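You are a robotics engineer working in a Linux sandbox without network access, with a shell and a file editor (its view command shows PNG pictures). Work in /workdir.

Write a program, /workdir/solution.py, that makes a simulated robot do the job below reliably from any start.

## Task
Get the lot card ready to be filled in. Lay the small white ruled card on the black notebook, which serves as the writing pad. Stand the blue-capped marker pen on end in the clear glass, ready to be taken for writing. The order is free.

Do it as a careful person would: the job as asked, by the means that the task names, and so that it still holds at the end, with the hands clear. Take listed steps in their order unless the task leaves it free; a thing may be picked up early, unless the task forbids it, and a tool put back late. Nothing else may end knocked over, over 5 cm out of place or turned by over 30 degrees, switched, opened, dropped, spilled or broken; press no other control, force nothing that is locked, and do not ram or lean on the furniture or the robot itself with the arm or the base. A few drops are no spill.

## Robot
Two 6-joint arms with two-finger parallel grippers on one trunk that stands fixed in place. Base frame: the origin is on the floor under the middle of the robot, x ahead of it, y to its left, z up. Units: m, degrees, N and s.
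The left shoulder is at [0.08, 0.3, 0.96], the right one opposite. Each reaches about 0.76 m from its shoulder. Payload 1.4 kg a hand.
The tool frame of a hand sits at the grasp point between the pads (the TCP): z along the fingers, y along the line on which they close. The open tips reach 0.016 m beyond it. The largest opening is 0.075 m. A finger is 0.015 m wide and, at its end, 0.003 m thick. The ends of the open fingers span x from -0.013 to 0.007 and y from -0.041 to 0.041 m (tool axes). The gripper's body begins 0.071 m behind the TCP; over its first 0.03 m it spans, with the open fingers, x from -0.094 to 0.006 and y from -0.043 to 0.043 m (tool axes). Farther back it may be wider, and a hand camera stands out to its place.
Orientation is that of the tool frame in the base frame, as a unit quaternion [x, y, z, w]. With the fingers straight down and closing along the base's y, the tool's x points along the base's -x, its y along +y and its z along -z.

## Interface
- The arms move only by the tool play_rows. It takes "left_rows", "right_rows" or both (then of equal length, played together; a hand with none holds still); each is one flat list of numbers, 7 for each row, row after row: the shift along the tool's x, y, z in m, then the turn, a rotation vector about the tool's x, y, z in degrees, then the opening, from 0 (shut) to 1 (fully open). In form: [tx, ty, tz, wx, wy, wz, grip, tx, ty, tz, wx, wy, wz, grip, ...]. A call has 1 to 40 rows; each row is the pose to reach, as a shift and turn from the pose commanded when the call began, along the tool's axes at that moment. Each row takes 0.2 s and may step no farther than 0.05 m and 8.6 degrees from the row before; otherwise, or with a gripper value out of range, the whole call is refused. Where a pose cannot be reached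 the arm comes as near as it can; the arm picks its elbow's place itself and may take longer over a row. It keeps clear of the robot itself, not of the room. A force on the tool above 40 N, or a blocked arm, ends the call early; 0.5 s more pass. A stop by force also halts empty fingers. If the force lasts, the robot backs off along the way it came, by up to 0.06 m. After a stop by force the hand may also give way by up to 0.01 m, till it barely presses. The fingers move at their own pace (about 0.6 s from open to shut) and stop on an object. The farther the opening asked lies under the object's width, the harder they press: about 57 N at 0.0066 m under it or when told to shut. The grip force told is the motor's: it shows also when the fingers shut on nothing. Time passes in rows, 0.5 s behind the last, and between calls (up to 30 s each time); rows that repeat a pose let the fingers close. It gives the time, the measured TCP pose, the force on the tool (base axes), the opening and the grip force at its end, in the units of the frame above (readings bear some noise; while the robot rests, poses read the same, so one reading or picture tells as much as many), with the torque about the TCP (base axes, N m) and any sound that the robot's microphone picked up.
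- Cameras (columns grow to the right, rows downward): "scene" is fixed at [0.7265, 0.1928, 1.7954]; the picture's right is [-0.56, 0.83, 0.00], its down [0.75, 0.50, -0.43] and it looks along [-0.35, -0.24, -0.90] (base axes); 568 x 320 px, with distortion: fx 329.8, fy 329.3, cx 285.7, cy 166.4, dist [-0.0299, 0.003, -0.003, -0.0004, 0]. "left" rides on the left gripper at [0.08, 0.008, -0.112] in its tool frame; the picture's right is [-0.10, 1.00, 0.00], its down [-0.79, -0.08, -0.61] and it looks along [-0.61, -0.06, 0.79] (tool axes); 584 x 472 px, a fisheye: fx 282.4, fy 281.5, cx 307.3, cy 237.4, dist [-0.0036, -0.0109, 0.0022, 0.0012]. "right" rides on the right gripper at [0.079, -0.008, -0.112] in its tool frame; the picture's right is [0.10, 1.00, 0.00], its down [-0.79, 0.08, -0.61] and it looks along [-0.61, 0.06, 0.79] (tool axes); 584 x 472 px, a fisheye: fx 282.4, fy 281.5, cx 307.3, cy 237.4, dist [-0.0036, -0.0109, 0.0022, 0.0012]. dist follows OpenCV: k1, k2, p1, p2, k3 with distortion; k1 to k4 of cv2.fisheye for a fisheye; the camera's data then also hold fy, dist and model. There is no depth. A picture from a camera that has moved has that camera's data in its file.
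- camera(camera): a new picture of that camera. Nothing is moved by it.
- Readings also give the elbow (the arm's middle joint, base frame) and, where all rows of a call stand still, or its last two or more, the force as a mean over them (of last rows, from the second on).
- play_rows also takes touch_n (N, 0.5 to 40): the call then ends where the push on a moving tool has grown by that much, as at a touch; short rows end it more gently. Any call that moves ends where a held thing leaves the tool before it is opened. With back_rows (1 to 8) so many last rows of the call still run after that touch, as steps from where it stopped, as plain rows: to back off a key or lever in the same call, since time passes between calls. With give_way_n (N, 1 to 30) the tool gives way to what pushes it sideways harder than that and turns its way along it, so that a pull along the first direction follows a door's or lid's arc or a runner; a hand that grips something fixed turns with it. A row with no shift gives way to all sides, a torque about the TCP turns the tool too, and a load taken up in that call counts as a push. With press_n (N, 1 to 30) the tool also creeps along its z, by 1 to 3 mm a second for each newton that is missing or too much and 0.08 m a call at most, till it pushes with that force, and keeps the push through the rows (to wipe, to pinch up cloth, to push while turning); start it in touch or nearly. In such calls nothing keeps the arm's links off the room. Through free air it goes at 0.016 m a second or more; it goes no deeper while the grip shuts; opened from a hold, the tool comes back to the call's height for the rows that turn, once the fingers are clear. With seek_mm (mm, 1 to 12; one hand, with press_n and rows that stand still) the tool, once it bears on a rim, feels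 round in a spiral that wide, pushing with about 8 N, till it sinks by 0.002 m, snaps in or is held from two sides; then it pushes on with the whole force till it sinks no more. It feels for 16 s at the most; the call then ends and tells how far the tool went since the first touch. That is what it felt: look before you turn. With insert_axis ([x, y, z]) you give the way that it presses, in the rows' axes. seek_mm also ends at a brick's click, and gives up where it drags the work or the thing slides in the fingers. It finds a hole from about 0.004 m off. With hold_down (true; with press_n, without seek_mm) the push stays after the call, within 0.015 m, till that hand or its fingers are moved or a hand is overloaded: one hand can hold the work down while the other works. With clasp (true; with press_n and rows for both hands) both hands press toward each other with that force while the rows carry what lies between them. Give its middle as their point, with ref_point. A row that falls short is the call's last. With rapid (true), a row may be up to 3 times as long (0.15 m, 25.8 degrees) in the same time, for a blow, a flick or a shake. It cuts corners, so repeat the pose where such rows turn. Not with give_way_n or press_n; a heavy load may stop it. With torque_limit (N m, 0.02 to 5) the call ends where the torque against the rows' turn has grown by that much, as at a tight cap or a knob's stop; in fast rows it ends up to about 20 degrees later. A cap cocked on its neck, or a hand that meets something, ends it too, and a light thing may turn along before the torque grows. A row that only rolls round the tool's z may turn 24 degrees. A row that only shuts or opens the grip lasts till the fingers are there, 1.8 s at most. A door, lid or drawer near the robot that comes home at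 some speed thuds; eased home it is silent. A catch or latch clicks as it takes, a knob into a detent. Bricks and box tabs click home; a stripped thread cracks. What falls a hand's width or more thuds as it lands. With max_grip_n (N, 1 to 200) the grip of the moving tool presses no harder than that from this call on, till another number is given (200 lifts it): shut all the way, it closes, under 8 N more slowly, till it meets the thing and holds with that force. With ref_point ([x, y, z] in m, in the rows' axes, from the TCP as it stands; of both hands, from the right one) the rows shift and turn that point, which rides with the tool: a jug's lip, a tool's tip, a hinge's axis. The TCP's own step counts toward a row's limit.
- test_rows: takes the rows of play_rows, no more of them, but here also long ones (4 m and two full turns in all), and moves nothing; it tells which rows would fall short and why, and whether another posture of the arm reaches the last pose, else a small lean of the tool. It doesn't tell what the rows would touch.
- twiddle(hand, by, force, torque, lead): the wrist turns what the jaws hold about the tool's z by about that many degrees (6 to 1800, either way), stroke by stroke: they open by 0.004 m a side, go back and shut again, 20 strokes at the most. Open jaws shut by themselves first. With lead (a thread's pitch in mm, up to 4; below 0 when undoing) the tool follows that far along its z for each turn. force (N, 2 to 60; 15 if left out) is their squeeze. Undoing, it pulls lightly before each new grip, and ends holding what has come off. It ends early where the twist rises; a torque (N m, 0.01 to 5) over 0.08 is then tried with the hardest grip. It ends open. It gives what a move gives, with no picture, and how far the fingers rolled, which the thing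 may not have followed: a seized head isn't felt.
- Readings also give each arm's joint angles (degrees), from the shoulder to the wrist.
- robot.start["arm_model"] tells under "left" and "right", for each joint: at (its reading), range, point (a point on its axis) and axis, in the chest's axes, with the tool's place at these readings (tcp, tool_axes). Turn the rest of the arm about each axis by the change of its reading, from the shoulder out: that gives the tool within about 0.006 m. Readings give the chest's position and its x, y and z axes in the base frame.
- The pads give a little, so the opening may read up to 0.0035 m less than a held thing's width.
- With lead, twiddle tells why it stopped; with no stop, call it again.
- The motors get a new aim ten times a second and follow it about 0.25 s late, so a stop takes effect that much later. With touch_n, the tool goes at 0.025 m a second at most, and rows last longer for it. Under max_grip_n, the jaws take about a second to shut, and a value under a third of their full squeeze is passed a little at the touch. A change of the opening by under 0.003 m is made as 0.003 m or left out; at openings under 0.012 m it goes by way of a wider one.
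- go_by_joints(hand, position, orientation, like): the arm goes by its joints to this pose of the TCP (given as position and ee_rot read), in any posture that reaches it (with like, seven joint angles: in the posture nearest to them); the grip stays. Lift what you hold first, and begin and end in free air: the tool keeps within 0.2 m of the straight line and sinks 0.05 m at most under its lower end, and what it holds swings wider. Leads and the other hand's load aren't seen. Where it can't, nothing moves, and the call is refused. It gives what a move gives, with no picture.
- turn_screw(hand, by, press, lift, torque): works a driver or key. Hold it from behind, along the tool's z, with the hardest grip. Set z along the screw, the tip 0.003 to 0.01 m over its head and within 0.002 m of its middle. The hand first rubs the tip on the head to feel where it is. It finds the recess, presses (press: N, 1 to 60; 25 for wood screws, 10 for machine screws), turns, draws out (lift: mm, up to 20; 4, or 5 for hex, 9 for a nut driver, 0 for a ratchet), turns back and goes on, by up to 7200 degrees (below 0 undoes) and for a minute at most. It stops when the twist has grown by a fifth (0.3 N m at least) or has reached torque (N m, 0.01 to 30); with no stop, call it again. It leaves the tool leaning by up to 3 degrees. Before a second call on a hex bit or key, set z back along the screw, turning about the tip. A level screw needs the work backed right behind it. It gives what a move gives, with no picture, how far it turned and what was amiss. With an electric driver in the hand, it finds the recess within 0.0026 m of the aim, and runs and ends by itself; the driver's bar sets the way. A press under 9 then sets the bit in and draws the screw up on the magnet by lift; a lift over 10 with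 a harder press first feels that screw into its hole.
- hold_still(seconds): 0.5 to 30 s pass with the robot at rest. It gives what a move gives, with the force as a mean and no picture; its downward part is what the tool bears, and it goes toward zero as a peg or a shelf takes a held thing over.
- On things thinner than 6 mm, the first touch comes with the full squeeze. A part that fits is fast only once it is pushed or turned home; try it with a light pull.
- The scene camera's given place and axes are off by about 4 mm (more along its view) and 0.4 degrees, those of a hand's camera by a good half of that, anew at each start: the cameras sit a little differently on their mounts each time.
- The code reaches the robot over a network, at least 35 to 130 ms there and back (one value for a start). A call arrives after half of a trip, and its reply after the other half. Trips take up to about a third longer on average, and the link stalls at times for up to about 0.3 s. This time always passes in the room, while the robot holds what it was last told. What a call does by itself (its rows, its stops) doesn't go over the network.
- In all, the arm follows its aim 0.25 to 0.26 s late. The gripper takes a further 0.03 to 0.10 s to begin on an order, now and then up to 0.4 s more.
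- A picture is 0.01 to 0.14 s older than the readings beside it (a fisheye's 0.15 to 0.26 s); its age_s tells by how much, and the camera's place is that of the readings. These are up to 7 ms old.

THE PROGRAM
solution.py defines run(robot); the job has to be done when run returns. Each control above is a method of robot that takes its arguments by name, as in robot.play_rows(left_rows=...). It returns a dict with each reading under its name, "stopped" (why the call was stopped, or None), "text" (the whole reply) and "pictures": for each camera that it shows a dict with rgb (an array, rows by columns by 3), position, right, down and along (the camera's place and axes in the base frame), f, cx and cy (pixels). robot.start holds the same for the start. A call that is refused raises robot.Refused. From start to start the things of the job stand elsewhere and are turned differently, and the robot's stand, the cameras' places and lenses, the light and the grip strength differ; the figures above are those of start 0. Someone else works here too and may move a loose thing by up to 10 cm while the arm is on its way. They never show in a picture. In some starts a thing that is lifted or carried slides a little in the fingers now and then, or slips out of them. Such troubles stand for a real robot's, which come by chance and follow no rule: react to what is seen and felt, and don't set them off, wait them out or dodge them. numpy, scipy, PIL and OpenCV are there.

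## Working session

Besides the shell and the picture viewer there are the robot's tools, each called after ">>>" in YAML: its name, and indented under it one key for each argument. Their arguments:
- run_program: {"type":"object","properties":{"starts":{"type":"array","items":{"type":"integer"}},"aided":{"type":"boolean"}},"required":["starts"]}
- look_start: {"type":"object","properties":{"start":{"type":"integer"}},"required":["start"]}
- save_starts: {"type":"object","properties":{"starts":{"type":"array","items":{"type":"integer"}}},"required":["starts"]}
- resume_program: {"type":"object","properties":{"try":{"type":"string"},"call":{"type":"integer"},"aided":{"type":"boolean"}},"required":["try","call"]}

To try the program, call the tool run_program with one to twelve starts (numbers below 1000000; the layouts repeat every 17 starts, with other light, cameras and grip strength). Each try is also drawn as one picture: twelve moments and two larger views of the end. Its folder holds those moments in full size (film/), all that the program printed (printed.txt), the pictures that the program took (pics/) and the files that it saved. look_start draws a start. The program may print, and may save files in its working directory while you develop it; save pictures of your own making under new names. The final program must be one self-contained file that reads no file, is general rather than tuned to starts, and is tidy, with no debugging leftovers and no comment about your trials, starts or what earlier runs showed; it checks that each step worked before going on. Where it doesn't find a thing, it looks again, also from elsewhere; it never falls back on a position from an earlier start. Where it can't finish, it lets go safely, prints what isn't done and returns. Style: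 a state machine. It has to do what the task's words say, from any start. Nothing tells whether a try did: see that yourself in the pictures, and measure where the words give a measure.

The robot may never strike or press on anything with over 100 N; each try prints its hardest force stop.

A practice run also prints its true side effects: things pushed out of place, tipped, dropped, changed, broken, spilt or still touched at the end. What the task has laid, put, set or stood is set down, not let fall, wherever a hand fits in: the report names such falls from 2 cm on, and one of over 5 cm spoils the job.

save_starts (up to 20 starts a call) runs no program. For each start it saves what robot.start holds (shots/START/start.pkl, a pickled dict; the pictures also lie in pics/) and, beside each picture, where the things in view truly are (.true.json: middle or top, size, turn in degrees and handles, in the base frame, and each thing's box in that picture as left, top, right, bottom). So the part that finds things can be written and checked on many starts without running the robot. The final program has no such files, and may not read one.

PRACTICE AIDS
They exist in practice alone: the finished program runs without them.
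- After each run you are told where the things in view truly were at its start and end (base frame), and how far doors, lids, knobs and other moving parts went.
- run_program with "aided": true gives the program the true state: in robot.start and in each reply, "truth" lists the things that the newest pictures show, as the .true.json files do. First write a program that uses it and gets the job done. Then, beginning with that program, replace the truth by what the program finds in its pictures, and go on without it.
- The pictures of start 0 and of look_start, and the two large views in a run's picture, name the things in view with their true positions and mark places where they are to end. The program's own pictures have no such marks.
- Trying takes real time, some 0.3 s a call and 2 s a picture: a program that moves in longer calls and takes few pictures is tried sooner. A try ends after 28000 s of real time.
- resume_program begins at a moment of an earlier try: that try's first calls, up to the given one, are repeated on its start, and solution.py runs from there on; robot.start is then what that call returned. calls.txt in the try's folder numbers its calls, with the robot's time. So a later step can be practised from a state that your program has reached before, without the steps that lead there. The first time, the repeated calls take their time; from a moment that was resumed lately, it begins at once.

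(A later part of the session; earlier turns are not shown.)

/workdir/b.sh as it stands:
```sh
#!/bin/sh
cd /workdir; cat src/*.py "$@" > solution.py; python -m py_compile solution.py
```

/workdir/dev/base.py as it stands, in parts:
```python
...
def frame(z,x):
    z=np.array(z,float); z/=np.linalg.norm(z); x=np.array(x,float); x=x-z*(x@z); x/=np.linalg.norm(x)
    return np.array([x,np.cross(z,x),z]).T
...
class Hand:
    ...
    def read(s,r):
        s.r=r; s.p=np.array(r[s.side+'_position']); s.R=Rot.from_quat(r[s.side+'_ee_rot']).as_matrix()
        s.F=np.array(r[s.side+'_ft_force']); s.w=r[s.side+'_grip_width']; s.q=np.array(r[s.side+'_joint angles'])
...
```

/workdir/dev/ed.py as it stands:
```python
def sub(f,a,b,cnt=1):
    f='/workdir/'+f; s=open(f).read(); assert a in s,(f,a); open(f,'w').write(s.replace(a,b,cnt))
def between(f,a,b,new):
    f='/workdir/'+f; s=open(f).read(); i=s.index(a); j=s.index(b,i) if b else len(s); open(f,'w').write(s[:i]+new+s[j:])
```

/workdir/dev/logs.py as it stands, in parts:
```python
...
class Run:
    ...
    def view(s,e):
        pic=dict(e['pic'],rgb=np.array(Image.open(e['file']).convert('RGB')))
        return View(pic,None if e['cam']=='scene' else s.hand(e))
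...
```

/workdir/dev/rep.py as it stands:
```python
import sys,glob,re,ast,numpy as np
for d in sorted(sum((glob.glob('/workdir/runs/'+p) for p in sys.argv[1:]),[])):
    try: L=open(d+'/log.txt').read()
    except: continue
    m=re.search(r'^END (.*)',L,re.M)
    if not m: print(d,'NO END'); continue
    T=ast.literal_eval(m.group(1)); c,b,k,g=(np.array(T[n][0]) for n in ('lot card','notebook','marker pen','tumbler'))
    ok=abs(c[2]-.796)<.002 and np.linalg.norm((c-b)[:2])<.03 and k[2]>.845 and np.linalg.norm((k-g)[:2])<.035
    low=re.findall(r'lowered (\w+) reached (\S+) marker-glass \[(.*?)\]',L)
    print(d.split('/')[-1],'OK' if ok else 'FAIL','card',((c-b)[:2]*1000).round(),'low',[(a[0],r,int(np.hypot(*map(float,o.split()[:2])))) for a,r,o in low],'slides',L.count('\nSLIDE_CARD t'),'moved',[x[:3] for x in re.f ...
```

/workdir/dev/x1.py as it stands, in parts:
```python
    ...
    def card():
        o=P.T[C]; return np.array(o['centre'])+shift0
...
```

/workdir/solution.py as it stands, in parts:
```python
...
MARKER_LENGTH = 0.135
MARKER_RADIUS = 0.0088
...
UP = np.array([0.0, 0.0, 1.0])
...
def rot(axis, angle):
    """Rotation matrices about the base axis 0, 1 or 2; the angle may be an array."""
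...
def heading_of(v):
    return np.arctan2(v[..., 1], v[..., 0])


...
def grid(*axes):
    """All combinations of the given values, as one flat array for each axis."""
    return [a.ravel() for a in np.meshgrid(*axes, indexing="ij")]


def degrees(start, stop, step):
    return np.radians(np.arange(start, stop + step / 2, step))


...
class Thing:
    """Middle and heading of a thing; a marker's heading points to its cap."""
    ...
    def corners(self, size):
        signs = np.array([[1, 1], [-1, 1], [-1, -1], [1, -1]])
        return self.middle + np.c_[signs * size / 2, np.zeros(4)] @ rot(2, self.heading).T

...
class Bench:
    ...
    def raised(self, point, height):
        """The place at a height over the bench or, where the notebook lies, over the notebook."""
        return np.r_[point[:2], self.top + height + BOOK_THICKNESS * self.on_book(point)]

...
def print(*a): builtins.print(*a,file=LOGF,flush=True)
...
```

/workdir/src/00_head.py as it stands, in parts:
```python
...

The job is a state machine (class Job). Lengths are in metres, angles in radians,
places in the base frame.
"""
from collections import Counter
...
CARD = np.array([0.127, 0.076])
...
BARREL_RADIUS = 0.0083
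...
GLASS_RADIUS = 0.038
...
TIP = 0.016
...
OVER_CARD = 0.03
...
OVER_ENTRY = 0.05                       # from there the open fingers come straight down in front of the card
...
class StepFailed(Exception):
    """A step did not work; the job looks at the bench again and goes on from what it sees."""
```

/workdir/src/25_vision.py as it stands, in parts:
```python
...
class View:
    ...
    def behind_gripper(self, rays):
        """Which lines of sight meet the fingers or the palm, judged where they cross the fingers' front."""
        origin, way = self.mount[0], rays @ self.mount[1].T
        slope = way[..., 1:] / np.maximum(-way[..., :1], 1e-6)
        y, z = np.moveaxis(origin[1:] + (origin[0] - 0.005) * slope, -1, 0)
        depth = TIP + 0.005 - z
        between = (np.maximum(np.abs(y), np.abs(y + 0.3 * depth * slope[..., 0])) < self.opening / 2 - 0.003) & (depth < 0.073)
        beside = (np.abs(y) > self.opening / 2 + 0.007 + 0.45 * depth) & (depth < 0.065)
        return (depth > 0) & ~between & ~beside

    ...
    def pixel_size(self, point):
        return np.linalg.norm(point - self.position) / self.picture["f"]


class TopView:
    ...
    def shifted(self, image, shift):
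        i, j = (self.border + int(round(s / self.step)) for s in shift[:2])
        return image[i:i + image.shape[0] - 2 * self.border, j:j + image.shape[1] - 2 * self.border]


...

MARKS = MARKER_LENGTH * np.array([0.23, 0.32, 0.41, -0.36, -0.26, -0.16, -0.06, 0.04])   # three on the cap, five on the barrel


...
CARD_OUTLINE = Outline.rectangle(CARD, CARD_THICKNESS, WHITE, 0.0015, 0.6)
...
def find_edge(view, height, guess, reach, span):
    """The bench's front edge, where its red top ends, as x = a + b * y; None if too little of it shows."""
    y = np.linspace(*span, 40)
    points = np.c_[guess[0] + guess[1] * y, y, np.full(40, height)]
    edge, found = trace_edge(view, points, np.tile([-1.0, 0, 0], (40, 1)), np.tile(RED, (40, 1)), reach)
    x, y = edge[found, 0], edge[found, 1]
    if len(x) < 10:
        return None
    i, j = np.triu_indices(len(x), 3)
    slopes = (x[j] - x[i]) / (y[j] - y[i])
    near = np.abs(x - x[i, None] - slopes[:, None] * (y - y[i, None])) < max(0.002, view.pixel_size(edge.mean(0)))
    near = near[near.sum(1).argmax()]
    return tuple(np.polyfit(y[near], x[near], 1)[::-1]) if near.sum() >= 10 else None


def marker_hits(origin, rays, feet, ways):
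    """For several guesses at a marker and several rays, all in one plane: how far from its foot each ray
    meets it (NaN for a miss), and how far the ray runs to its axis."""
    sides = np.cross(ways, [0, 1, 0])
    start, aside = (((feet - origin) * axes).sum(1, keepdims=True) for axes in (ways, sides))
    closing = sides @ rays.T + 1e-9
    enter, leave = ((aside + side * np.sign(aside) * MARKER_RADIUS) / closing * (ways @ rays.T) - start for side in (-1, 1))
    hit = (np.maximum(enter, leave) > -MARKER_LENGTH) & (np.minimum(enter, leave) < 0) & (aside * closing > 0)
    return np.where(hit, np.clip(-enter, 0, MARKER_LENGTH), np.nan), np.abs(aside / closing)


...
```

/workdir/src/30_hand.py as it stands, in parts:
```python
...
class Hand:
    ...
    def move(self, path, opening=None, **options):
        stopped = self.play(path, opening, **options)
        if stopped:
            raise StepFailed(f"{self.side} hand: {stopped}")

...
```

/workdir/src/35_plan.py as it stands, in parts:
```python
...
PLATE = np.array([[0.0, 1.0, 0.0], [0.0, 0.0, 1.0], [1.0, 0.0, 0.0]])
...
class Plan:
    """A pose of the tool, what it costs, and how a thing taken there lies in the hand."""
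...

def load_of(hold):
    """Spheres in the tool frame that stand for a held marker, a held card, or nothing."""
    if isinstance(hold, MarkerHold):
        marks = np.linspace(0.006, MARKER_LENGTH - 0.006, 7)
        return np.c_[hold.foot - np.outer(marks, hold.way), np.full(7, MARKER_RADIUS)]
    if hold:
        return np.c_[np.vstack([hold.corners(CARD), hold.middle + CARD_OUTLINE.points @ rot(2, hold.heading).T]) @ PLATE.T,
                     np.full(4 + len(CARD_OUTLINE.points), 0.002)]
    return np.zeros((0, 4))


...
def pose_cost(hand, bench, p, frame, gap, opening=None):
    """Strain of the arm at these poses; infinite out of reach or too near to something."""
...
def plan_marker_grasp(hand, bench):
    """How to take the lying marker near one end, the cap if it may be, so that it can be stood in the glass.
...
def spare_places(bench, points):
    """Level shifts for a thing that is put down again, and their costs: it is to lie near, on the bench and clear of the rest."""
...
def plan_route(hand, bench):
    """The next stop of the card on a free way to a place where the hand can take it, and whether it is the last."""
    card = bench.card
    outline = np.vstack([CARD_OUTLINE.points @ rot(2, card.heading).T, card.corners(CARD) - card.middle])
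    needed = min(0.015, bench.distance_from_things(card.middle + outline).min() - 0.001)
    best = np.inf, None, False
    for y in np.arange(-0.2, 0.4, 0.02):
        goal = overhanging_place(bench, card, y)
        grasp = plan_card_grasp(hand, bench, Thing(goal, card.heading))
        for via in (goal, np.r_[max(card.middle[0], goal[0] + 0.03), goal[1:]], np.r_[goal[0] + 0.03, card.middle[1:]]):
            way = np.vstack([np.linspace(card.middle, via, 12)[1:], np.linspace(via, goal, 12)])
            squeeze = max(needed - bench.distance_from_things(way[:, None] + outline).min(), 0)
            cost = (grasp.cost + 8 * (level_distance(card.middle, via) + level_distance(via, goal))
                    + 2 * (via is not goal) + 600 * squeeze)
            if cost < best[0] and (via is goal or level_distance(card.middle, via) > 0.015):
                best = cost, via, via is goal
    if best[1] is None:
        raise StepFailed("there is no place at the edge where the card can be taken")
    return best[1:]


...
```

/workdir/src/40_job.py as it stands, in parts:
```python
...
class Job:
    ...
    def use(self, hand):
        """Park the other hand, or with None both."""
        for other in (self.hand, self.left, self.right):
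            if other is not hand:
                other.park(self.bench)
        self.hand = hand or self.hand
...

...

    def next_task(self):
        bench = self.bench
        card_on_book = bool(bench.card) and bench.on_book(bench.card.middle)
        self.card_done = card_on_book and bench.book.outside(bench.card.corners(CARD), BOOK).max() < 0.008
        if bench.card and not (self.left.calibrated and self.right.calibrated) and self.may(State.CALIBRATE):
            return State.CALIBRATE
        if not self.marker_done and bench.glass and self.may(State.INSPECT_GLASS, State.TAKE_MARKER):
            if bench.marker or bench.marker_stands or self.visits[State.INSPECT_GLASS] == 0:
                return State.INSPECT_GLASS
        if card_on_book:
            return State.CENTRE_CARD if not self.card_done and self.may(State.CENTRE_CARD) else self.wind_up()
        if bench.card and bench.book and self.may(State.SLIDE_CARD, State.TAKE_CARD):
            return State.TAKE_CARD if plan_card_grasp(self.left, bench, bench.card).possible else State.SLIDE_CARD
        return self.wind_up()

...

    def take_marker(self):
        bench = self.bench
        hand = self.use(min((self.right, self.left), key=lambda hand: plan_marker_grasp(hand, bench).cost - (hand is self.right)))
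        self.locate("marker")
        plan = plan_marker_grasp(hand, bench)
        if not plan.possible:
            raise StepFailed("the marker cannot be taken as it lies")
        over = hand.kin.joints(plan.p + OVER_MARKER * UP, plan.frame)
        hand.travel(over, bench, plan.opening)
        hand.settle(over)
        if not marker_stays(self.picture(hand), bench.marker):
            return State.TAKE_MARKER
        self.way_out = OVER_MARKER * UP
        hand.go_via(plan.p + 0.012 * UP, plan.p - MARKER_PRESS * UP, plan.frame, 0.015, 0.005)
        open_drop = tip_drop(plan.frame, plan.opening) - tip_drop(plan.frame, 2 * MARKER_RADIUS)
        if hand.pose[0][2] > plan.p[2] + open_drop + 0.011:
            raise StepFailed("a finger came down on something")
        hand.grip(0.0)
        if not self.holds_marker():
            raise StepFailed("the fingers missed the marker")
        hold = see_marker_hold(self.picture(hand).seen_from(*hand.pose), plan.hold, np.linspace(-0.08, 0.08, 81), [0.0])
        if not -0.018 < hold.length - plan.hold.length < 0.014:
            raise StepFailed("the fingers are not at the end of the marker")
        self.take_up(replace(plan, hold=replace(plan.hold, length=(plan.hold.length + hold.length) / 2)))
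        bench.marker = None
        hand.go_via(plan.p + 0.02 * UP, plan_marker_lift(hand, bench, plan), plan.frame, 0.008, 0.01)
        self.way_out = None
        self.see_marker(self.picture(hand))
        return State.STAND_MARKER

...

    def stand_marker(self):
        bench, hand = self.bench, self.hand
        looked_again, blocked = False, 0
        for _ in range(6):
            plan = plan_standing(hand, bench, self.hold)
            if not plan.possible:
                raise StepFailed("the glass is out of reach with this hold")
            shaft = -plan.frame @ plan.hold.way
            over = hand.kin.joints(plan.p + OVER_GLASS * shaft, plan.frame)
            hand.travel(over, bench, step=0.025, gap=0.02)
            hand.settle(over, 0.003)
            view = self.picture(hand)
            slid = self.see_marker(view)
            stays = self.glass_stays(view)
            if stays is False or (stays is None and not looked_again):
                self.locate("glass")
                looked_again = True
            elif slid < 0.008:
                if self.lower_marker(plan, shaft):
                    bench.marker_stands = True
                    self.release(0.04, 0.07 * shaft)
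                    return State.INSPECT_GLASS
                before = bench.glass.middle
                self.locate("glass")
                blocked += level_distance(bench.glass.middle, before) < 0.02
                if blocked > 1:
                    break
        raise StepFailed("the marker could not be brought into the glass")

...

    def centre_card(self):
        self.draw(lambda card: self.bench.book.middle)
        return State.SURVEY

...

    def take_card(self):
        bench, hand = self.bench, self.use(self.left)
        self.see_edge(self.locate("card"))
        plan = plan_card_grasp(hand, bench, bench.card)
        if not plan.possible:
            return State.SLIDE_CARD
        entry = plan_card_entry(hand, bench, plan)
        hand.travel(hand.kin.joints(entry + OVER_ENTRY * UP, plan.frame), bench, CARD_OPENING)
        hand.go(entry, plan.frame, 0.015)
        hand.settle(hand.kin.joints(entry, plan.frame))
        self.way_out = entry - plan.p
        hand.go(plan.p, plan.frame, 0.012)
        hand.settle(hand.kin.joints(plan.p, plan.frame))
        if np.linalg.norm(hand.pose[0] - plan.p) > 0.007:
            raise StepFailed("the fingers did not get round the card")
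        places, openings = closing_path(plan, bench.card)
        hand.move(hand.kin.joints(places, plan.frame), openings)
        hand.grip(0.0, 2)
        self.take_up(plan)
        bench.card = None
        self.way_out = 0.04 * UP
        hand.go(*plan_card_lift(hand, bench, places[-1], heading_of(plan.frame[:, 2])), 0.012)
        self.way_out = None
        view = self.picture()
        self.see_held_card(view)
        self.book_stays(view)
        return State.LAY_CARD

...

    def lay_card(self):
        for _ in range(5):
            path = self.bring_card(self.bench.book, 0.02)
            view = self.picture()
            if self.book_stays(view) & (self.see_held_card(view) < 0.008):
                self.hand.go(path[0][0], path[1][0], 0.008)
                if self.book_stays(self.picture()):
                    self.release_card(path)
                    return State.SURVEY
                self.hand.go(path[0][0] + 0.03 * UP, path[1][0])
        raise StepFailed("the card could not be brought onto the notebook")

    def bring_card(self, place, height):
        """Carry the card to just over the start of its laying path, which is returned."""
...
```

```bash
cd /workdir && python dev/rep.py '036*'; for s in 101 104 105 106; do echo == $s; grep -h 'moved tumbler\|glass stays\|lowered' runs/036_start$s/log.txt | cut -c1-130; done
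```

```text
036_start100 OK card [2. 0.] low [('T', '-3', 3)] slides 1 moved ['lot', 'lot']
036_start101 OK card [7. 1.] low [('T', '-7', 8)] slides 1 moved ['tum', 'lot', 'lot']
036_start102 OK card [-1. -2.] low [('T', '-5', 1)] slides 2 moved ['mar', 'lot', 'lot']
036_start103 OK card [0. 3.] low [('T', '-3', 0)] slides 1 moved ['lot', 'lot']
036_start104 OK card [0. 3.] low [('T', '-8', 7)] slides 1 moved ['tum', 'lot', 'lot']
036_start105 OK card [-1.  5.] low [('T', '-7', 8)] slides 2 moved ['tum', 'lot', 'lot']
036_start106 OK card [ 8. -3.] low [('T', '-3', 1)] slides 2 moved ['tum', 'lot', 'lot']
036_start95 OK card [-3. -3.] low [('T', '-5', 5)] slides 1 moved ['lot', 'lot']
036_start96 OK card [-1.  3.] low [('T', '-3', 3)] slides 2 moved ['lot', 'lot']
036_start97 OK card [-5. 11.] low [('T', '-10', 10)] slides 1 moved ['mar', 'lot']
036_start98 OK card [ 4. -1.] low [('T', '-5', 3)] slides 1 moved ['lot', 'lot']
036_start99 OK card [-2. -2.] low [('T', '-9', 5)] slides 1 moved ['lot']
== 101
    [moved tumbler t=48.4] [ 32. -58.   0.] to [ 629. -433.  828.] 11.0 0 tcp dist 416
    glass stays None [1 4]
    glass stays None [ 0 -1]
    glass stays True [ 0 -1]
    lowered True reached -7 marker-glass [-1. -8. 34.] tilt 91 lean 0
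== 104
    [moved tumbler t=32.4] [-69. -55.   0.] to [ 491. -420.  828.] -76.0 0 tcp dist 479
    glass stays True [-9  1]
    glass stays True [-9  1]
    lowered True reached -8 marker-glass [-7. -2. 34.] tilt 92 lean 0
== 105
    [moved tumbler t=33.3] [ 60. -33.   0.] to [ 619. -415.  828.] -98.0 0 tcp dist 406
    glass stays True [3 0]
    glass stays True [3 0]
    lowered True reached -7 marker-glass [ 6. -6. 34.] tilt 93 lean 5
== 106
    [moved tumbler t=32.9] [ 52. -23.   0.] to [ 567. -408.  828.] -60.0 0 tcp dist 478
    glass stays True [0 4]
    glass stays True [0 4]
    lowered True reached -3 marker-glass [-1.  1. 34.] tilt 87 lean 0
```

View /workdir/runs/036_start105/film.png

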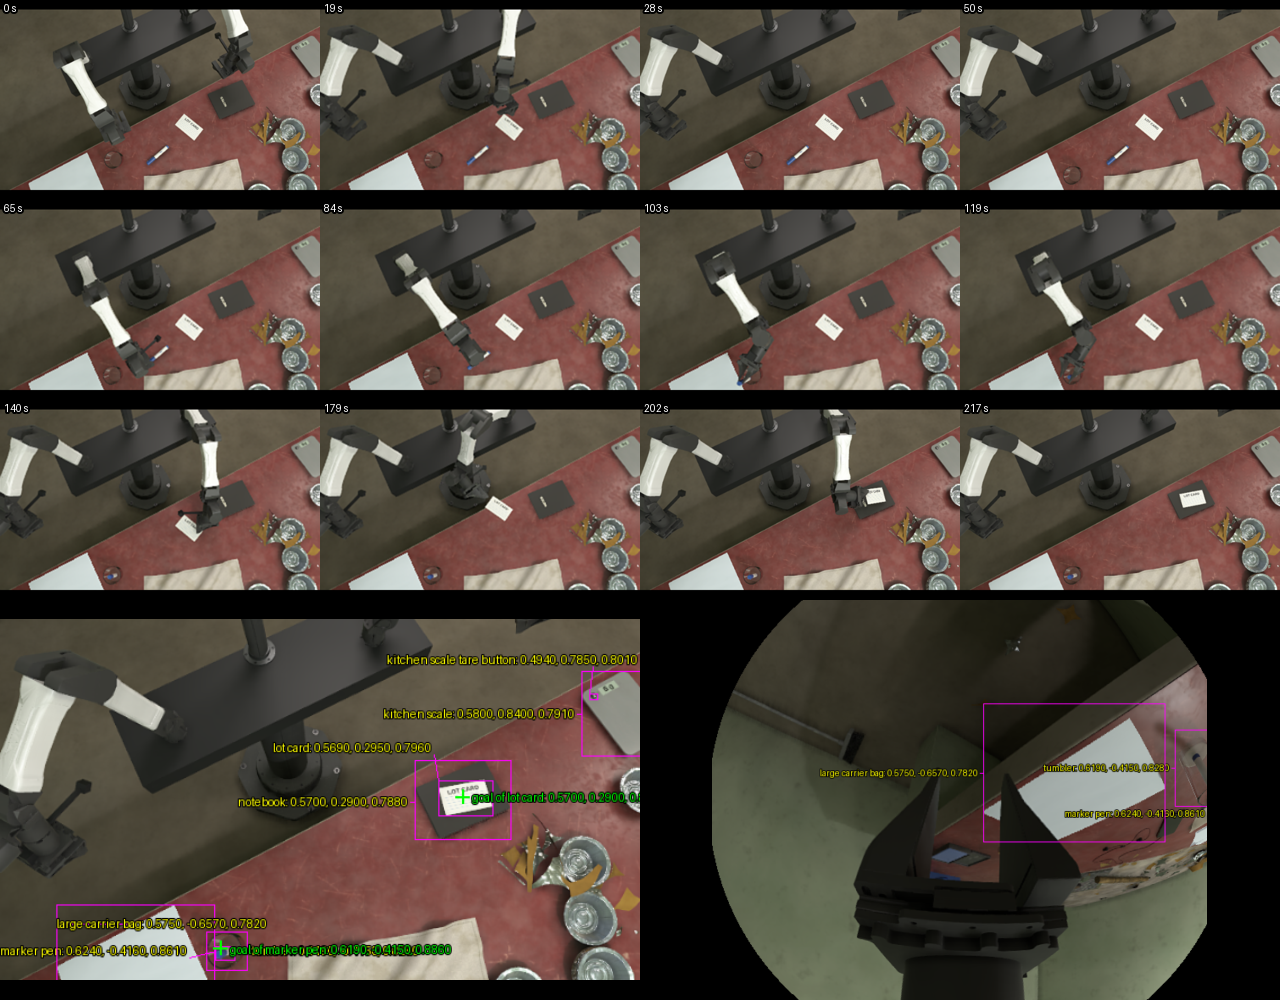

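```bash
cd /workdir && ./b.sh && wc -l solution.py && awk 'length>120{print FILENAME": "FNR": "length}' src/*.py; python -m pyflakes solution.py 2>&1 | head; python - <<'EOF'
import ast,re,collections
src=open('/workdir/solution.py').read(); tree=ast.parse(src)
words=collections.Counter(re.findall(r'\w+',src))
names=set()
for n in ast.walk(tree):
    if isinstance(n,(ast.FunctionDef,ast.ClassDef)): names.add(n.name)
    if isinstance(n,ast.Name) and isinstance(n.ctx,ast.Store): names.add(n.id)
    if isinstance(n,ast.Attribute) and isinstance(n.ctx,ast.Store): names.add(n.attr)
    if isinstance(n,ast.alias): names.add(n.asname or n.name)
print('once:',[n for n in names if words[n]==1])
for f in ast.walk(tree):
    if isinstance(f,ast.FunctionDef):
        st={n.id for n in ast.walk(f) if isinstance(n,ast.Name) and isinstance(n.ctx,ast.Store)}|{a.arg for a in f.args.args}
        ld={n.id for n in ast.walk(f) if isinstance(n,ast.Name) and isinstance(n.ctx,ast.Load)}
        u=st-ld-{'_','self','cls'}
        if u: print(f.name,u)
EOF
grep -n -i 'truth\|open(\|start [0-9]\|trial\|debug\|test\b' solution.py
```

```text
1682 solution.py
src/25_vision.py: 80: 127
src/25_vision.py: 210: 127
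src/25_vision.py: 266: 122
src/25_vision.py: 301: 124
src/25_vision.py: 334: 127
src/25_vision.py: 335: 122
src/30_hand.py: 181: 133
src/35_plan.py: 29: 123
src/35_plan.py: 56: 124
src/35_plan.py: 92: 121
src/35_plan.py: 113: 130
src/35_plan.py: 144: 121
src/35_plan.py: 154: 128
src/35_plan.py: 156: 121
src/35_plan.py: 163: 125
src/35_plan.py: 168: 142
src/35_plan.py: 193: 127
src/35_plan.py: 202: 121
src/40_job.py: 225: 130
src/40_job.py: 501: 122
python3.13: No module named pyflakes
once: ['stand_marker', 'slide_card', 'recover', 'survey', 'take_card', 'calibrate', 'centre_card', 'inspect_glass', 'take_marker', 'lay_card']
```

```bash
cd /workdir && cp solution.py /tmp/before.py && PYTHONPATH=dev python - <<'EOF'
from ed import *
f='src/25_vision.py'
sub(f,'''        between = (np.maximum(np.abs(y), np.abs(y + 0.3 * depth * slope[..., 0])) < self.opening / 2 - 0.003) & (depth < 0.073)
''','''        aside = np.maximum(np.abs(y), np.abs(y + 0.3 * depth * slope[..., 0]))
        between = (aside < self.opening / 2 - 0.003) & (depth < 0.073)
''',1)
sub(f,'''MARKS = MARKER_LENGTH * np.array([0.23, 0.32, 0.41, -0.36, -0.26, -0.16, -0.06, 0.04])   # three on the cap, five on the barrel
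''','''# Places along the marker: three on the cap, five on the barrel.
MARKS = MARKER_LENGTH * np.array([0.23, 0.32, 0.41, -0.36, -0.26, -0.16, -0.06, 0.04])
''',1)
sub(f,'''    near = np.abs(x - x[i, None] - slopes[:, None] * (y - y[i, None])) < max(0.002, view.pixel_size(edge.mean(0)))
''','''    near = np.abs(x - x[i, None] - slopes[:, None] * (y - y[i, None])) < max(0.002, view.pixel_size(edge.mean(0)))
''',1)
sub(f,'''    enter, leave = ((aside + side * np.sign(aside) * MARKER_RADIUS) / closing * (ways @ rays.T) - start for side in (-1, 1))
''','''    enter, leave = ((aside + side * np.sign(aside) * MARKER_RADIUS) / closing * (ways @ rays.T) - start
                    for side in (-1, 1))
''',1) if False else None
EOF
for spec in 25_vision:267 ; do :; done; awk 'length>120{print FILENAME":"FNR": "$0}' src/*.py
```

```text
src/25_vision.py:268:             inner, outer, *ring = (top.shifted(shade, spoke * (GLASS_RADIUS + d)) for d in (-width, width, -0.001, 0.001))
src/25_vision.py:303:     enter, leave = ((aside + side * np.sign(aside) * MARKER_RADIUS) / closing * (ways @ rays.T) - start for side in (-1, 1))
src/25_vision.py:336:     width = np.minimum(np.where(barrel, BARREL_RADIUS, MARKER_RADIUS) * depth / (distance * step + 1e-9) + 0.5, 32).astype(int)
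src/25_vision.py:337:     score = (ends @ (2 * is_blue - 0.9) + barrel @ (0.5 * is_pale - 0.25 - 0.3 * is_blue) + 3 * np.diff(ends) @ is_end[1:]
src/30_hand.py:181:             lag = np.where(np.abs(error) > np.radians(0.07), way * np.clip(way * lag, 0.7 * self.FRICTION, 2.5 * self.FRICTION), lag)
src/35_plan.py:29:         return np.c_[np.vstack([hold.corners(CARD), hold.middle + CARD_OUTLINE.points @ rot(2, hold.heading).T]) @ PLATE.T,
src/35_plan.py:56:     heading, side_lean, fore_lean = grid(degrees(-180, 175, 5), degrees(-6, 6, 6), np.radians([0, -5, 5, -10, 10, -16, 16]))
src/35_plan.py:92:             cost = (pose_cost(hand, rest, p, frame, 0.008) + pose_cost(hand, rest, p + 0.025 * UP, frame, 0.008, opening)
src/35_plan.py:113:     """Level shifts for a thing that is put down again, and their costs: it is to lie near, on the bench and clear of the rest."""
src/35_plan.py:144:     """How far fingertips can go one way before they skid off a card that follows them only in part, or off the bench."""
src/35_plan.py:154:     styles = np.array([(tilt, roll, follow) for tilt in (14, 21, 28, 34) for roll, follow in ((-90, 0.7), (0, 0.55), (90, 0.7))]
src/35_plan.py:156:     a, b, swing, style = grid(np.linspace(-1, 1, 5), np.linspace(-1, 1, 3), degrees(-30, 30, 15), np.arange(len(styles)))
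src/35_plan.py:163:     cost = (2 * swing ** 2 + 10 * (0.7 - follow) + 0.4 * (a ** 2 + b ** 2) + 6 * (1 - stroke * follow / length) + 20 * hidden
src/35_plan.py:168:         cost[k] += (pose_cost(hand, bench, place, frame[k], 0.012) + pose_cost(hand, bench, place + OVER_CARD * UP, frame[k], 0.008, 0.0)) / 4
src/35_plan.py:193:     return Plan(cost[k], p[k], frame[k], Thing(np.array([near[k] - bite[k] + TIP, -aside[k], 0.0]), card.heading - heading[k]))
src/35_plan.py:202:     cost = (pose_cost(hand, bench, p, grasp.frame, 0.01) + pose_cost(hand, bench, p + OVER_ENTRY * UP, grasp.frame, 0.01)
src/40_job.py:225:         hand = self.use(min((self.right, self.left), key=lambda hand: plan_marker_grasp(hand, bench).cost - (hand is self.right)))
src/40_job.py:501:         lay = Thing(grasp.p + grasp.frame @ PLATE @ grasp.hold.middle, heading_of(grasp.frame[:, 2]) + grasp.hold.heading)
```

```bash
cd /workdir && PYTHONPATH=dev python - <<'EOF'
from ed import *
f='src/25_vision.py'
sub(f,'''(top.shifted(shade, spoke * (GLASS_RADIUS + d)) for d in (-width, width, -0.001, 0.001))''','''(top.shifted(shade, spoke * (GLASS_RADIUS + d))
                                   for d in (-width, width, -0.001, 0.001))''',1)
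sub(f,'''(ways @ rays.T) - start for side in (-1, 1))''','''(ways @ rays.T) - start
                    for side in (-1, 1))''',1)
sub(f,'''    width = np.minimum(np.where(barrel, BARREL_RADIUS, MARKER_RADIUS) * depth / (distance * step + 1e-9) + 0.5, 32).astype(int)
    score = (ends @ (2 * is_blue - 0.9) + barrel @ (0.5 * is_pale - 0.25 - 0.3 * is_blue) + 3 * np.diff(ends) @ is_end[1:]
''','''    radius = np.where(barrel, BARREL_RADIUS, MARKER_RADIUS)
    width = np.minimum(radius * depth / (distance * step + 1e-9) + 0.5, 32).astype(int)
    score = (ends @ (2 * is_blue - 0.9) + barrel @ (0.5 * is_pale - 0.25 - 0.3 * is_blue)
             + 3 * np.diff(ends) @ is_end[1:]
''',1)
f='src/30_hand.py'
sub(f,'''            lag = np.where(np.abs(error) > np.radians(0.07), way * np.clip(way * lag, 0.7 * self.FRICTION, 2.5 * self.FRICTION), lag)
            self.move([goal + lag], lead=False)
''','''            nudge = way * np.clip(way * lag, 0.7 * self.FRICTION, 2.5 * self.FRICTION)
            self.move([goal + np.where(np.abs(error) > np.radians(0.07), nudge, lag)], lead=False)
''',1)
f='src/35_plan.py'
sub(f,'''        return np.c_[np.vstack([hold.corners(CARD), hold.middle + CARD_OUTLINE.points @ rot(2, hold.heading).T]) @ PLATE.T,
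                     np.full(4 + len(CARD_OUTLINE.points), 0.002)]
''','''        rim = card_rim(hold)
        return np.c_[rim @ PLATE.T, np.full(len(rim), 0.002)]
''',1)
sub(f,'''def load_of(hold):''','''def card_rim(card):
    """Points all round the card."""
    return np.vstack([card.corners(CARD), card.middle + CARD_OUTLINE.points @ rot(2, card.heading).T])


def load_of(hold):''',1)
sub(f,'''    outline = np.vstack([CARD_OUTLINE.points @ rot(2, card.heading).T, card.corners(CARD) - card.middle])
''','''    outline = card_rim(card) - card.middle
''',1)
sub(f,'''grid(degrees(-180, 175, 5), degrees(-6, 6, 6), np.radians([0, -5, 5, -10, 10, -16, 16]))''','''grid(degrees(-180, 175, 5), degrees(-6, 6, 6),
                                         np.radians([0, -5, 5, -10, 10, -16, 16]))''',1)
sub(f,'''            cost = (pose_cost(hand, rest, p, frame, 0.008) + pose_cost(hand, rest, p + 0.025 * UP, frame, 0.008, opening)
''','''            cost = (pose_cost(hand, rest, p, frame, 0.008)
                    + pose_cost(hand, rest, p + 0.025 * UP, frame, 0.008, opening)
''',1)
sub(f,'''"""Level shifts for a thing that is put down again, and their costs: it is to lie near, on the bench and clear of the rest."""''','''"""Level shifts for a thing that is put down again, and their costs: it is to lie near, safe and free."""''',1)
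sub(f,'''"""How far fingertips can go one way before they skid off a card that follows them only in part, or off the bench."""''','''"""How far fingertips can go one way before they leave the bench, or a card that follows them only in part."""''',1)
sub(f,'''    styles = np.array([(tilt, roll, follow) for tilt in (14, 21, 28, 34) for roll, follow in ((-90, 0.7), (0, 0.55), (90, 0.7))]
                      + [(58, -90, 0.3), (58, 90, 0.3)])
    a, b, swing, style = grid(np.linspace(-1, 1, 5), np.linspace(-1, 1, 3), degrees(-30, 30, 15), np.arange(len(styles)))
''','''    steep = [(tilt, *side) for tilt in (14, 21, 28, 34) for side in ((-90, 0.7), (0, 0.55), (90, 0.7))]
    styles = np.array(steep + [(58, -90, 0.3), (58, 90, 0.3)])
    a, b, swing, style = grid(np.linspace(-1, 1, 5), np.linspace(-1, 1, 3), degrees(-30, 30, 15), range(len(styles)))
''',1)
sub(f,''' + 6 * (1 - stroke * follow / length) + 20 * hidden
            + np.where(''',''' + 6 * (1 - stroke * follow / length)
            + 20 * hidden + np.where(''',1)
sub(f,'''(pose_cost(hand, bench, place, frame[k], 0.012) + pose_cost(hand, bench, place + OVER_CARD * UP, frame[k], 0.008, 0.0)) / 4''','''(pose_cost(hand, bench, place, frame[k], 0.012)
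                    + pose_cost(hand, bench, place + OVER_CARD * UP, frame[k], 0.008, 0.0)) / 4''',1)
sub(f,'''    return Plan(cost[k], p[k], frame[k], Thing(np.array([near[k] - bite[k] + TIP, -aside[k], 0.0]), card.heading - heading[k]))
''','''    hold = Thing(np.array([near[k] - bite[k] + TIP, -aside[k], 0.0]), card.heading - heading[k])
    return Plan(cost[k], p[k], frame[k], hold)
''',1)
sub(f,'''(pose_cost(hand, bench, p, grasp.frame, 0.01) + pose_cost(hand, bench, p + OVER_ENTRY * UP, grasp.frame, 0.01)
''','''(pose_cost(hand, bench, p, grasp.frame, 0.01)
            + pose_cost(hand, bench, p + OVER_ENTRY * UP, grasp.frame, 0.01)
''',1)
f='src/40_job.py'
sub(f,'''    def take_marker(self):
        bench = self.bench
        hand = self.use(min((self.right, self.left), key=lambda hand: plan_marker_grasp(hand, bench).cost - (hand is self.right)))
''','''    def take_marker(self):
        """Pinch the lying marker near one end and lift it."""
        bench = self.bench
        hand = self.use(min((self.right, self.left),
                            key=lambda hand: plan_marker_grasp(hand, bench).cost - (hand is self.right)))
''',1)
sub(f,'''        lay = Thing(grasp.p + grasp.frame @ PLATE @ grasp.hold.middle, heading_of(grasp.frame[:, 2]) + grasp.hold.heading)
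        shifts, cost = spare_places(bench, lay.corners(CARD))
        path = self.bring_card(Thing(bench.raised(lay.middle + shifts[cost.argmin()], 0.0), lay.heading), 0.02)
''','''        taken = Thing(grasp.p + grasp.frame @ PLATE @ grasp.hold.middle,
                      heading_of(grasp.frame[:, 2]) + grasp.hold.heading)
        shifts, cost = spare_places(bench, taken.corners(CARD))
        path = self.bring_card(Thing(bench.raised(taken.middle + shifts[cost.argmin()], 0.0), taken.heading), 0.02)
''',1)
sub(f,'''    def stand_marker(self):
''','''    def stand_marker(self):
        """Turn the marker upright over the glass, make sure of both, and set it on the floor of the glass."""
''',1)
sub(f,'''    def centre_card(self):
''','''    def centre_card(self):
        """Draw a card that lies over the notebook's edge to its middle."""
''',1)
sub(f,'''    def take_card(self):
''','''    def take_card(self):
        """Take the overhanging card by its faces and lift it."""
''',1)
sub(f,'''    def lay_card(self):
''','''    def lay_card(self):
        """Bring the card down on the notebook, and let go once both are seen where they should be."""
''',1)
sub(f,'''    def next_task(self):
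''','''    def next_task(self):
        """The state that does the most for the job as the bench now is."""
''',1)
sub('src/00_head.py','''The job is a state machine (class Job). Lengths are in metres, angles in radians,
places in the base frame.
''','''The job is a state machine (class Job). SURVEY looks at the bench and chooses what comes next:

    SEARCH                                          for a thing that the scene camera does not show
    CALIBRATE                                       once for each arm
    INSPECT_GLASS -> TAKE_MARKER -> STAND_MARKER -> INSPECT_GLASS
    SLIDE_CARD -> TAKE_CARD -> LAY_CARD             the card is too thin to be taken off the bare top
    CENTRE_CARD                                     if it is not wholly on the notebook
    FINISH

A step that fails its check leads to RECOVER, which frees the hand, and from there back to SURVEY.
Lengths are in metres, angles in radians, places in the base frame.
''',1)
sub('src/00_head.py','''goes on from what it sees."""
''','''goes on from what it sees."""


''',1)
EOF
./b.sh; awk 'length>120{print FILENAME":"FNR": "$0}' src/*.py; grep -n -B3 '^# -----' solution.py | head -50; cd dev; python t_plan.py | cut -c1-170 | head -8; python t_hold.py '034*' '036*' | tail -12
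```

```text
74-    """A step did not work; the job looks at the bench again and goes on from what it sees."""
75-
76-
77:# ---------------------------------------------------------------- geometry
--
188-        return np.nan_to_num(np.degrees(left), nan=-180.0)
189-
190-
191:# ---------------------------------------------------------------- the bench
--
276-        return np.min(gaps, 0)
277-
278-
279:# ---------------------------------------------------------------- seeing
--
669-    return scaled[:6] * doubt[:6], scaled[6:12] * doubt[6:12], guess
670-
671-
672:# ---------------------------------------------------------------- moving a hand
--
896-        return q[cost.argmin()]
897-
898-
899:# ---------------------------------------------------------------- planning
--
1184-    return chosen
1185-
1186-
1187:# ---------------------------------------------------------------- the job
0 5.0 0.5 butt ang 90 bank -15 [ 25  24 140 -62 154  11] lean 5 0.3s | card [0.61 0.03] -> [0.46 0.06] True 1.4 dip 16 hd 15 [ 56  53 114 -36 155 -51] slide [('2.2', np.f
1 3.0 0.0 cap ang 50 bank 0 [ 18  43  72  16 104  12] lean 0 0.3s | card [0.48 0.04] -> [0.46 0.02] True 2.2 dip 16 hd 10 [ 59  55 110 -37 154 -55] slide [('0.4', np.floa
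2 2.0 0.0 butt ang -65 bank 0 [-28  53  75  47  25  95] lean 0 0.2s | card [0.56 0.13] -> [0.47 0.08] True 1.2 dip 16 hd 15 [ 55  52 118 -40 155 -52] slide [('0.1', np.fl
3 4.4 0.3 cap ang -70 bank -20 [ 12  52  80  39 160 -99] lean 0 0.2s | card [0.59 0.02] -> [ 0.47 -0.  ] True 1.2 dip 16 hd 10 [ 60  58 103 -30 155 -52] slide [('0.4', np
4 0.1 0.0 cap ang -55 bank 0 [-32  41  90  45  35  95] lean 0 0.3s | card [0.57 0.1 ] -> [0.46 0.2 ] True 1.3 dip 12 hd 25 [ 45  53 132 -63 157 -60] slide [('1.5', np.flo
5 0.7 0.7 cap ang -65 bank 0 [-22  65  51  50  26  98] lean 6 0.2s | card [ 0.61 -0.05] -> [ 0.47 -0.02] True 1.8 dip 16 hd 10 [ 61  57 103 -30 155 -52] slide [('1.2', np
6 0.6 0.6 cap ang -65 bank 0 [-15  59  63  47  25 101] lean 0 0.3s | card [0.54 0.05] -> [ 0.47 -0.  ] True 1.2 dip 16 hd 10 [ 60  58 103 -30 155 -52] slide [('0.1', np.f
7 2.0 0.0 butt ang -65 bank 0 [ 17  53  75  47 155 -96] lean 0 0.2s | card [0.53 0.07] -> [0.46 0.02] True 2.2 dip 16 hd 10 [ 59  55 110 -37 154 -55] slide [('1.1', np.fl
56 moved pct [ 6.  9. 12. 32.] err [ 6.  7. 11. 17.]
away 36 perturbed: foot err pct 50/90/100
 [[ 7.  6.  6.  6.  5.  6.]
 [13. 13. 50. 12. 11. 13.]
 [32. 43. 54. 32. 32. 32.]]
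toward 20 perturbed: foot err pct 50/90/100
 [[ 7.  6.  7.  6.  6.  6.]
 [12. 11. 12. 11. 11. 11.]
 [13. 13. 12. 12. 11. 14.]]
closing [[-8. -4.  2.  6. 12.]
 [-8. -4.  2.  6. 12.]
 [-8. -4.  2.  7. 50.]]
```

```bash
cd /workdir && wc -l solution.py && python -c "import ast;ast.parse(open('solution.py').read());print('ok')" && grep -n "truth\|open(\|pickle\|imwrite" solution.py | head; sed -n 1,80p solution.py
```

```text
1717 solution.py
ok
"""Stand the marker in the glass and lay the lot card on the notebook.

The job is a state machine (class Job). SURVEY looks at the bench and chooses what comes next:

    SEARCH                                          for a thing that the scene camera does not show
    CALIBRATE                                       once for each arm
    INSPECT_GLASS -> TAKE_MARKER -> STAND_MARKER -> INSPECT_GLASS
    SLIDE_CARD -> TAKE_CARD -> LAY_CARD             the card is too thin to be taken off the bare top
    CENTRE_CARD                                     if it is not wholly on the notebook
    FINISH

A step that fails its check leads to RECOVER, which frees the hand, and from there back to SURVEY.
Lengths are in metres, angles in radians, places in the base frame.
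"""
from collections import Counter
from copy import copy
from dataclasses import dataclass, replace
from enum import Enum, auto

import cv2
import numpy as np
from scipy.ndimage import gaussian_filter1d
from scipy.optimize import least_squares
from scipy.spatial.transform import Rotation

# Sizes of the things.
CARD = np.array([0.127, 0.076])
CARD_THICKNESS = 0.0015
BOOK = np.array([0.210, 0.152])
BOOK_THICKNESS = 0.013
MARKER_LENGTH = 0.135
MARKER_RADIUS = 0.0088
BARREL_RADIUS = 0.0083
CAP_LENGTH = 0.047
BUTT_LENGTH = 0.007
GLASS_RADIUS = 0.038
GLASS_HEIGHT = 0.092
GLASS_FLOOR = 0.012
BENCH_HEIGHT_GUESS = 0.78               # only for the first look; the height is then measured

# The shelf that carries the arms.
TRUNK_FRONT = 0.173
TRUNK_TOP = 0.862

# The gripper, in its tool frame.
MAX_OPENING = 0.075
TIP = 0.016
CAMERA_PLACE = np.array([0.08, 0.0, -0.112])
CLEAR_VIEW = np.array([-0.24, 0.0, 0.97])   # a line of sight that the fingers do not hide
VIEW_PAST_LOAD = np.array([-0.23, 0.3, 0.93])   # one that a held marker does not hide either

# The handling.
MARKER_HOLD = 0.02                      # from the held end of the marker to the fingers
MARKER_CREEP = 0.015                    # how far the marker slides ahead for each radian that the fingers swing it
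MARKER_OPENING = 0.05
MARKER_PRESS = 0.006                    # how far under the bench the soft arm is aimed as it takes the marker
OVER_MARKER = 0.06
OVER_GLASS = 0.105
CARD_OPENING = 0.055
OVER_CARD = 0.03
CARD_PRESS = 0.013                      # how far under the card the soft arm is aimed while it slides it
TIP_MARGIN = 0.012                      # from the pressing fingertip to the edges of card and bench
BEFORE_CARD = 0.038
OVER_ENTRY = 0.05                       # from there the open fingers come straight down in front of the card
UNDER_CARD = 0.012                      # from the card's near edge down to the open lower finger
EDGE_GAP = 0.008                        # from the end of the red top to the lower fingertip
CARD_REST = 0.011                       # least way from there to the middle of the overhanging card
LAY_CREEP = 0.006                       # how far the card slides ahead as it is let down
LAY_DIP = np.radians(25)                # slope of the card as its far edge touches down
LEAVE_DIP = np.radians(40)              # slope of the lower finger as it slips out from under the card


class StepFailed(Exception):
    """A step did not work; the job looks at the bench again and goes on from what it sees."""


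# ---------------------------------------------------------------- geometry

UP = np.array([0.0, 0.0, 1.0])
DOWN = np.diag([-1.0, 1.0, -1.0])       # tool frame with the fingers straight down
```

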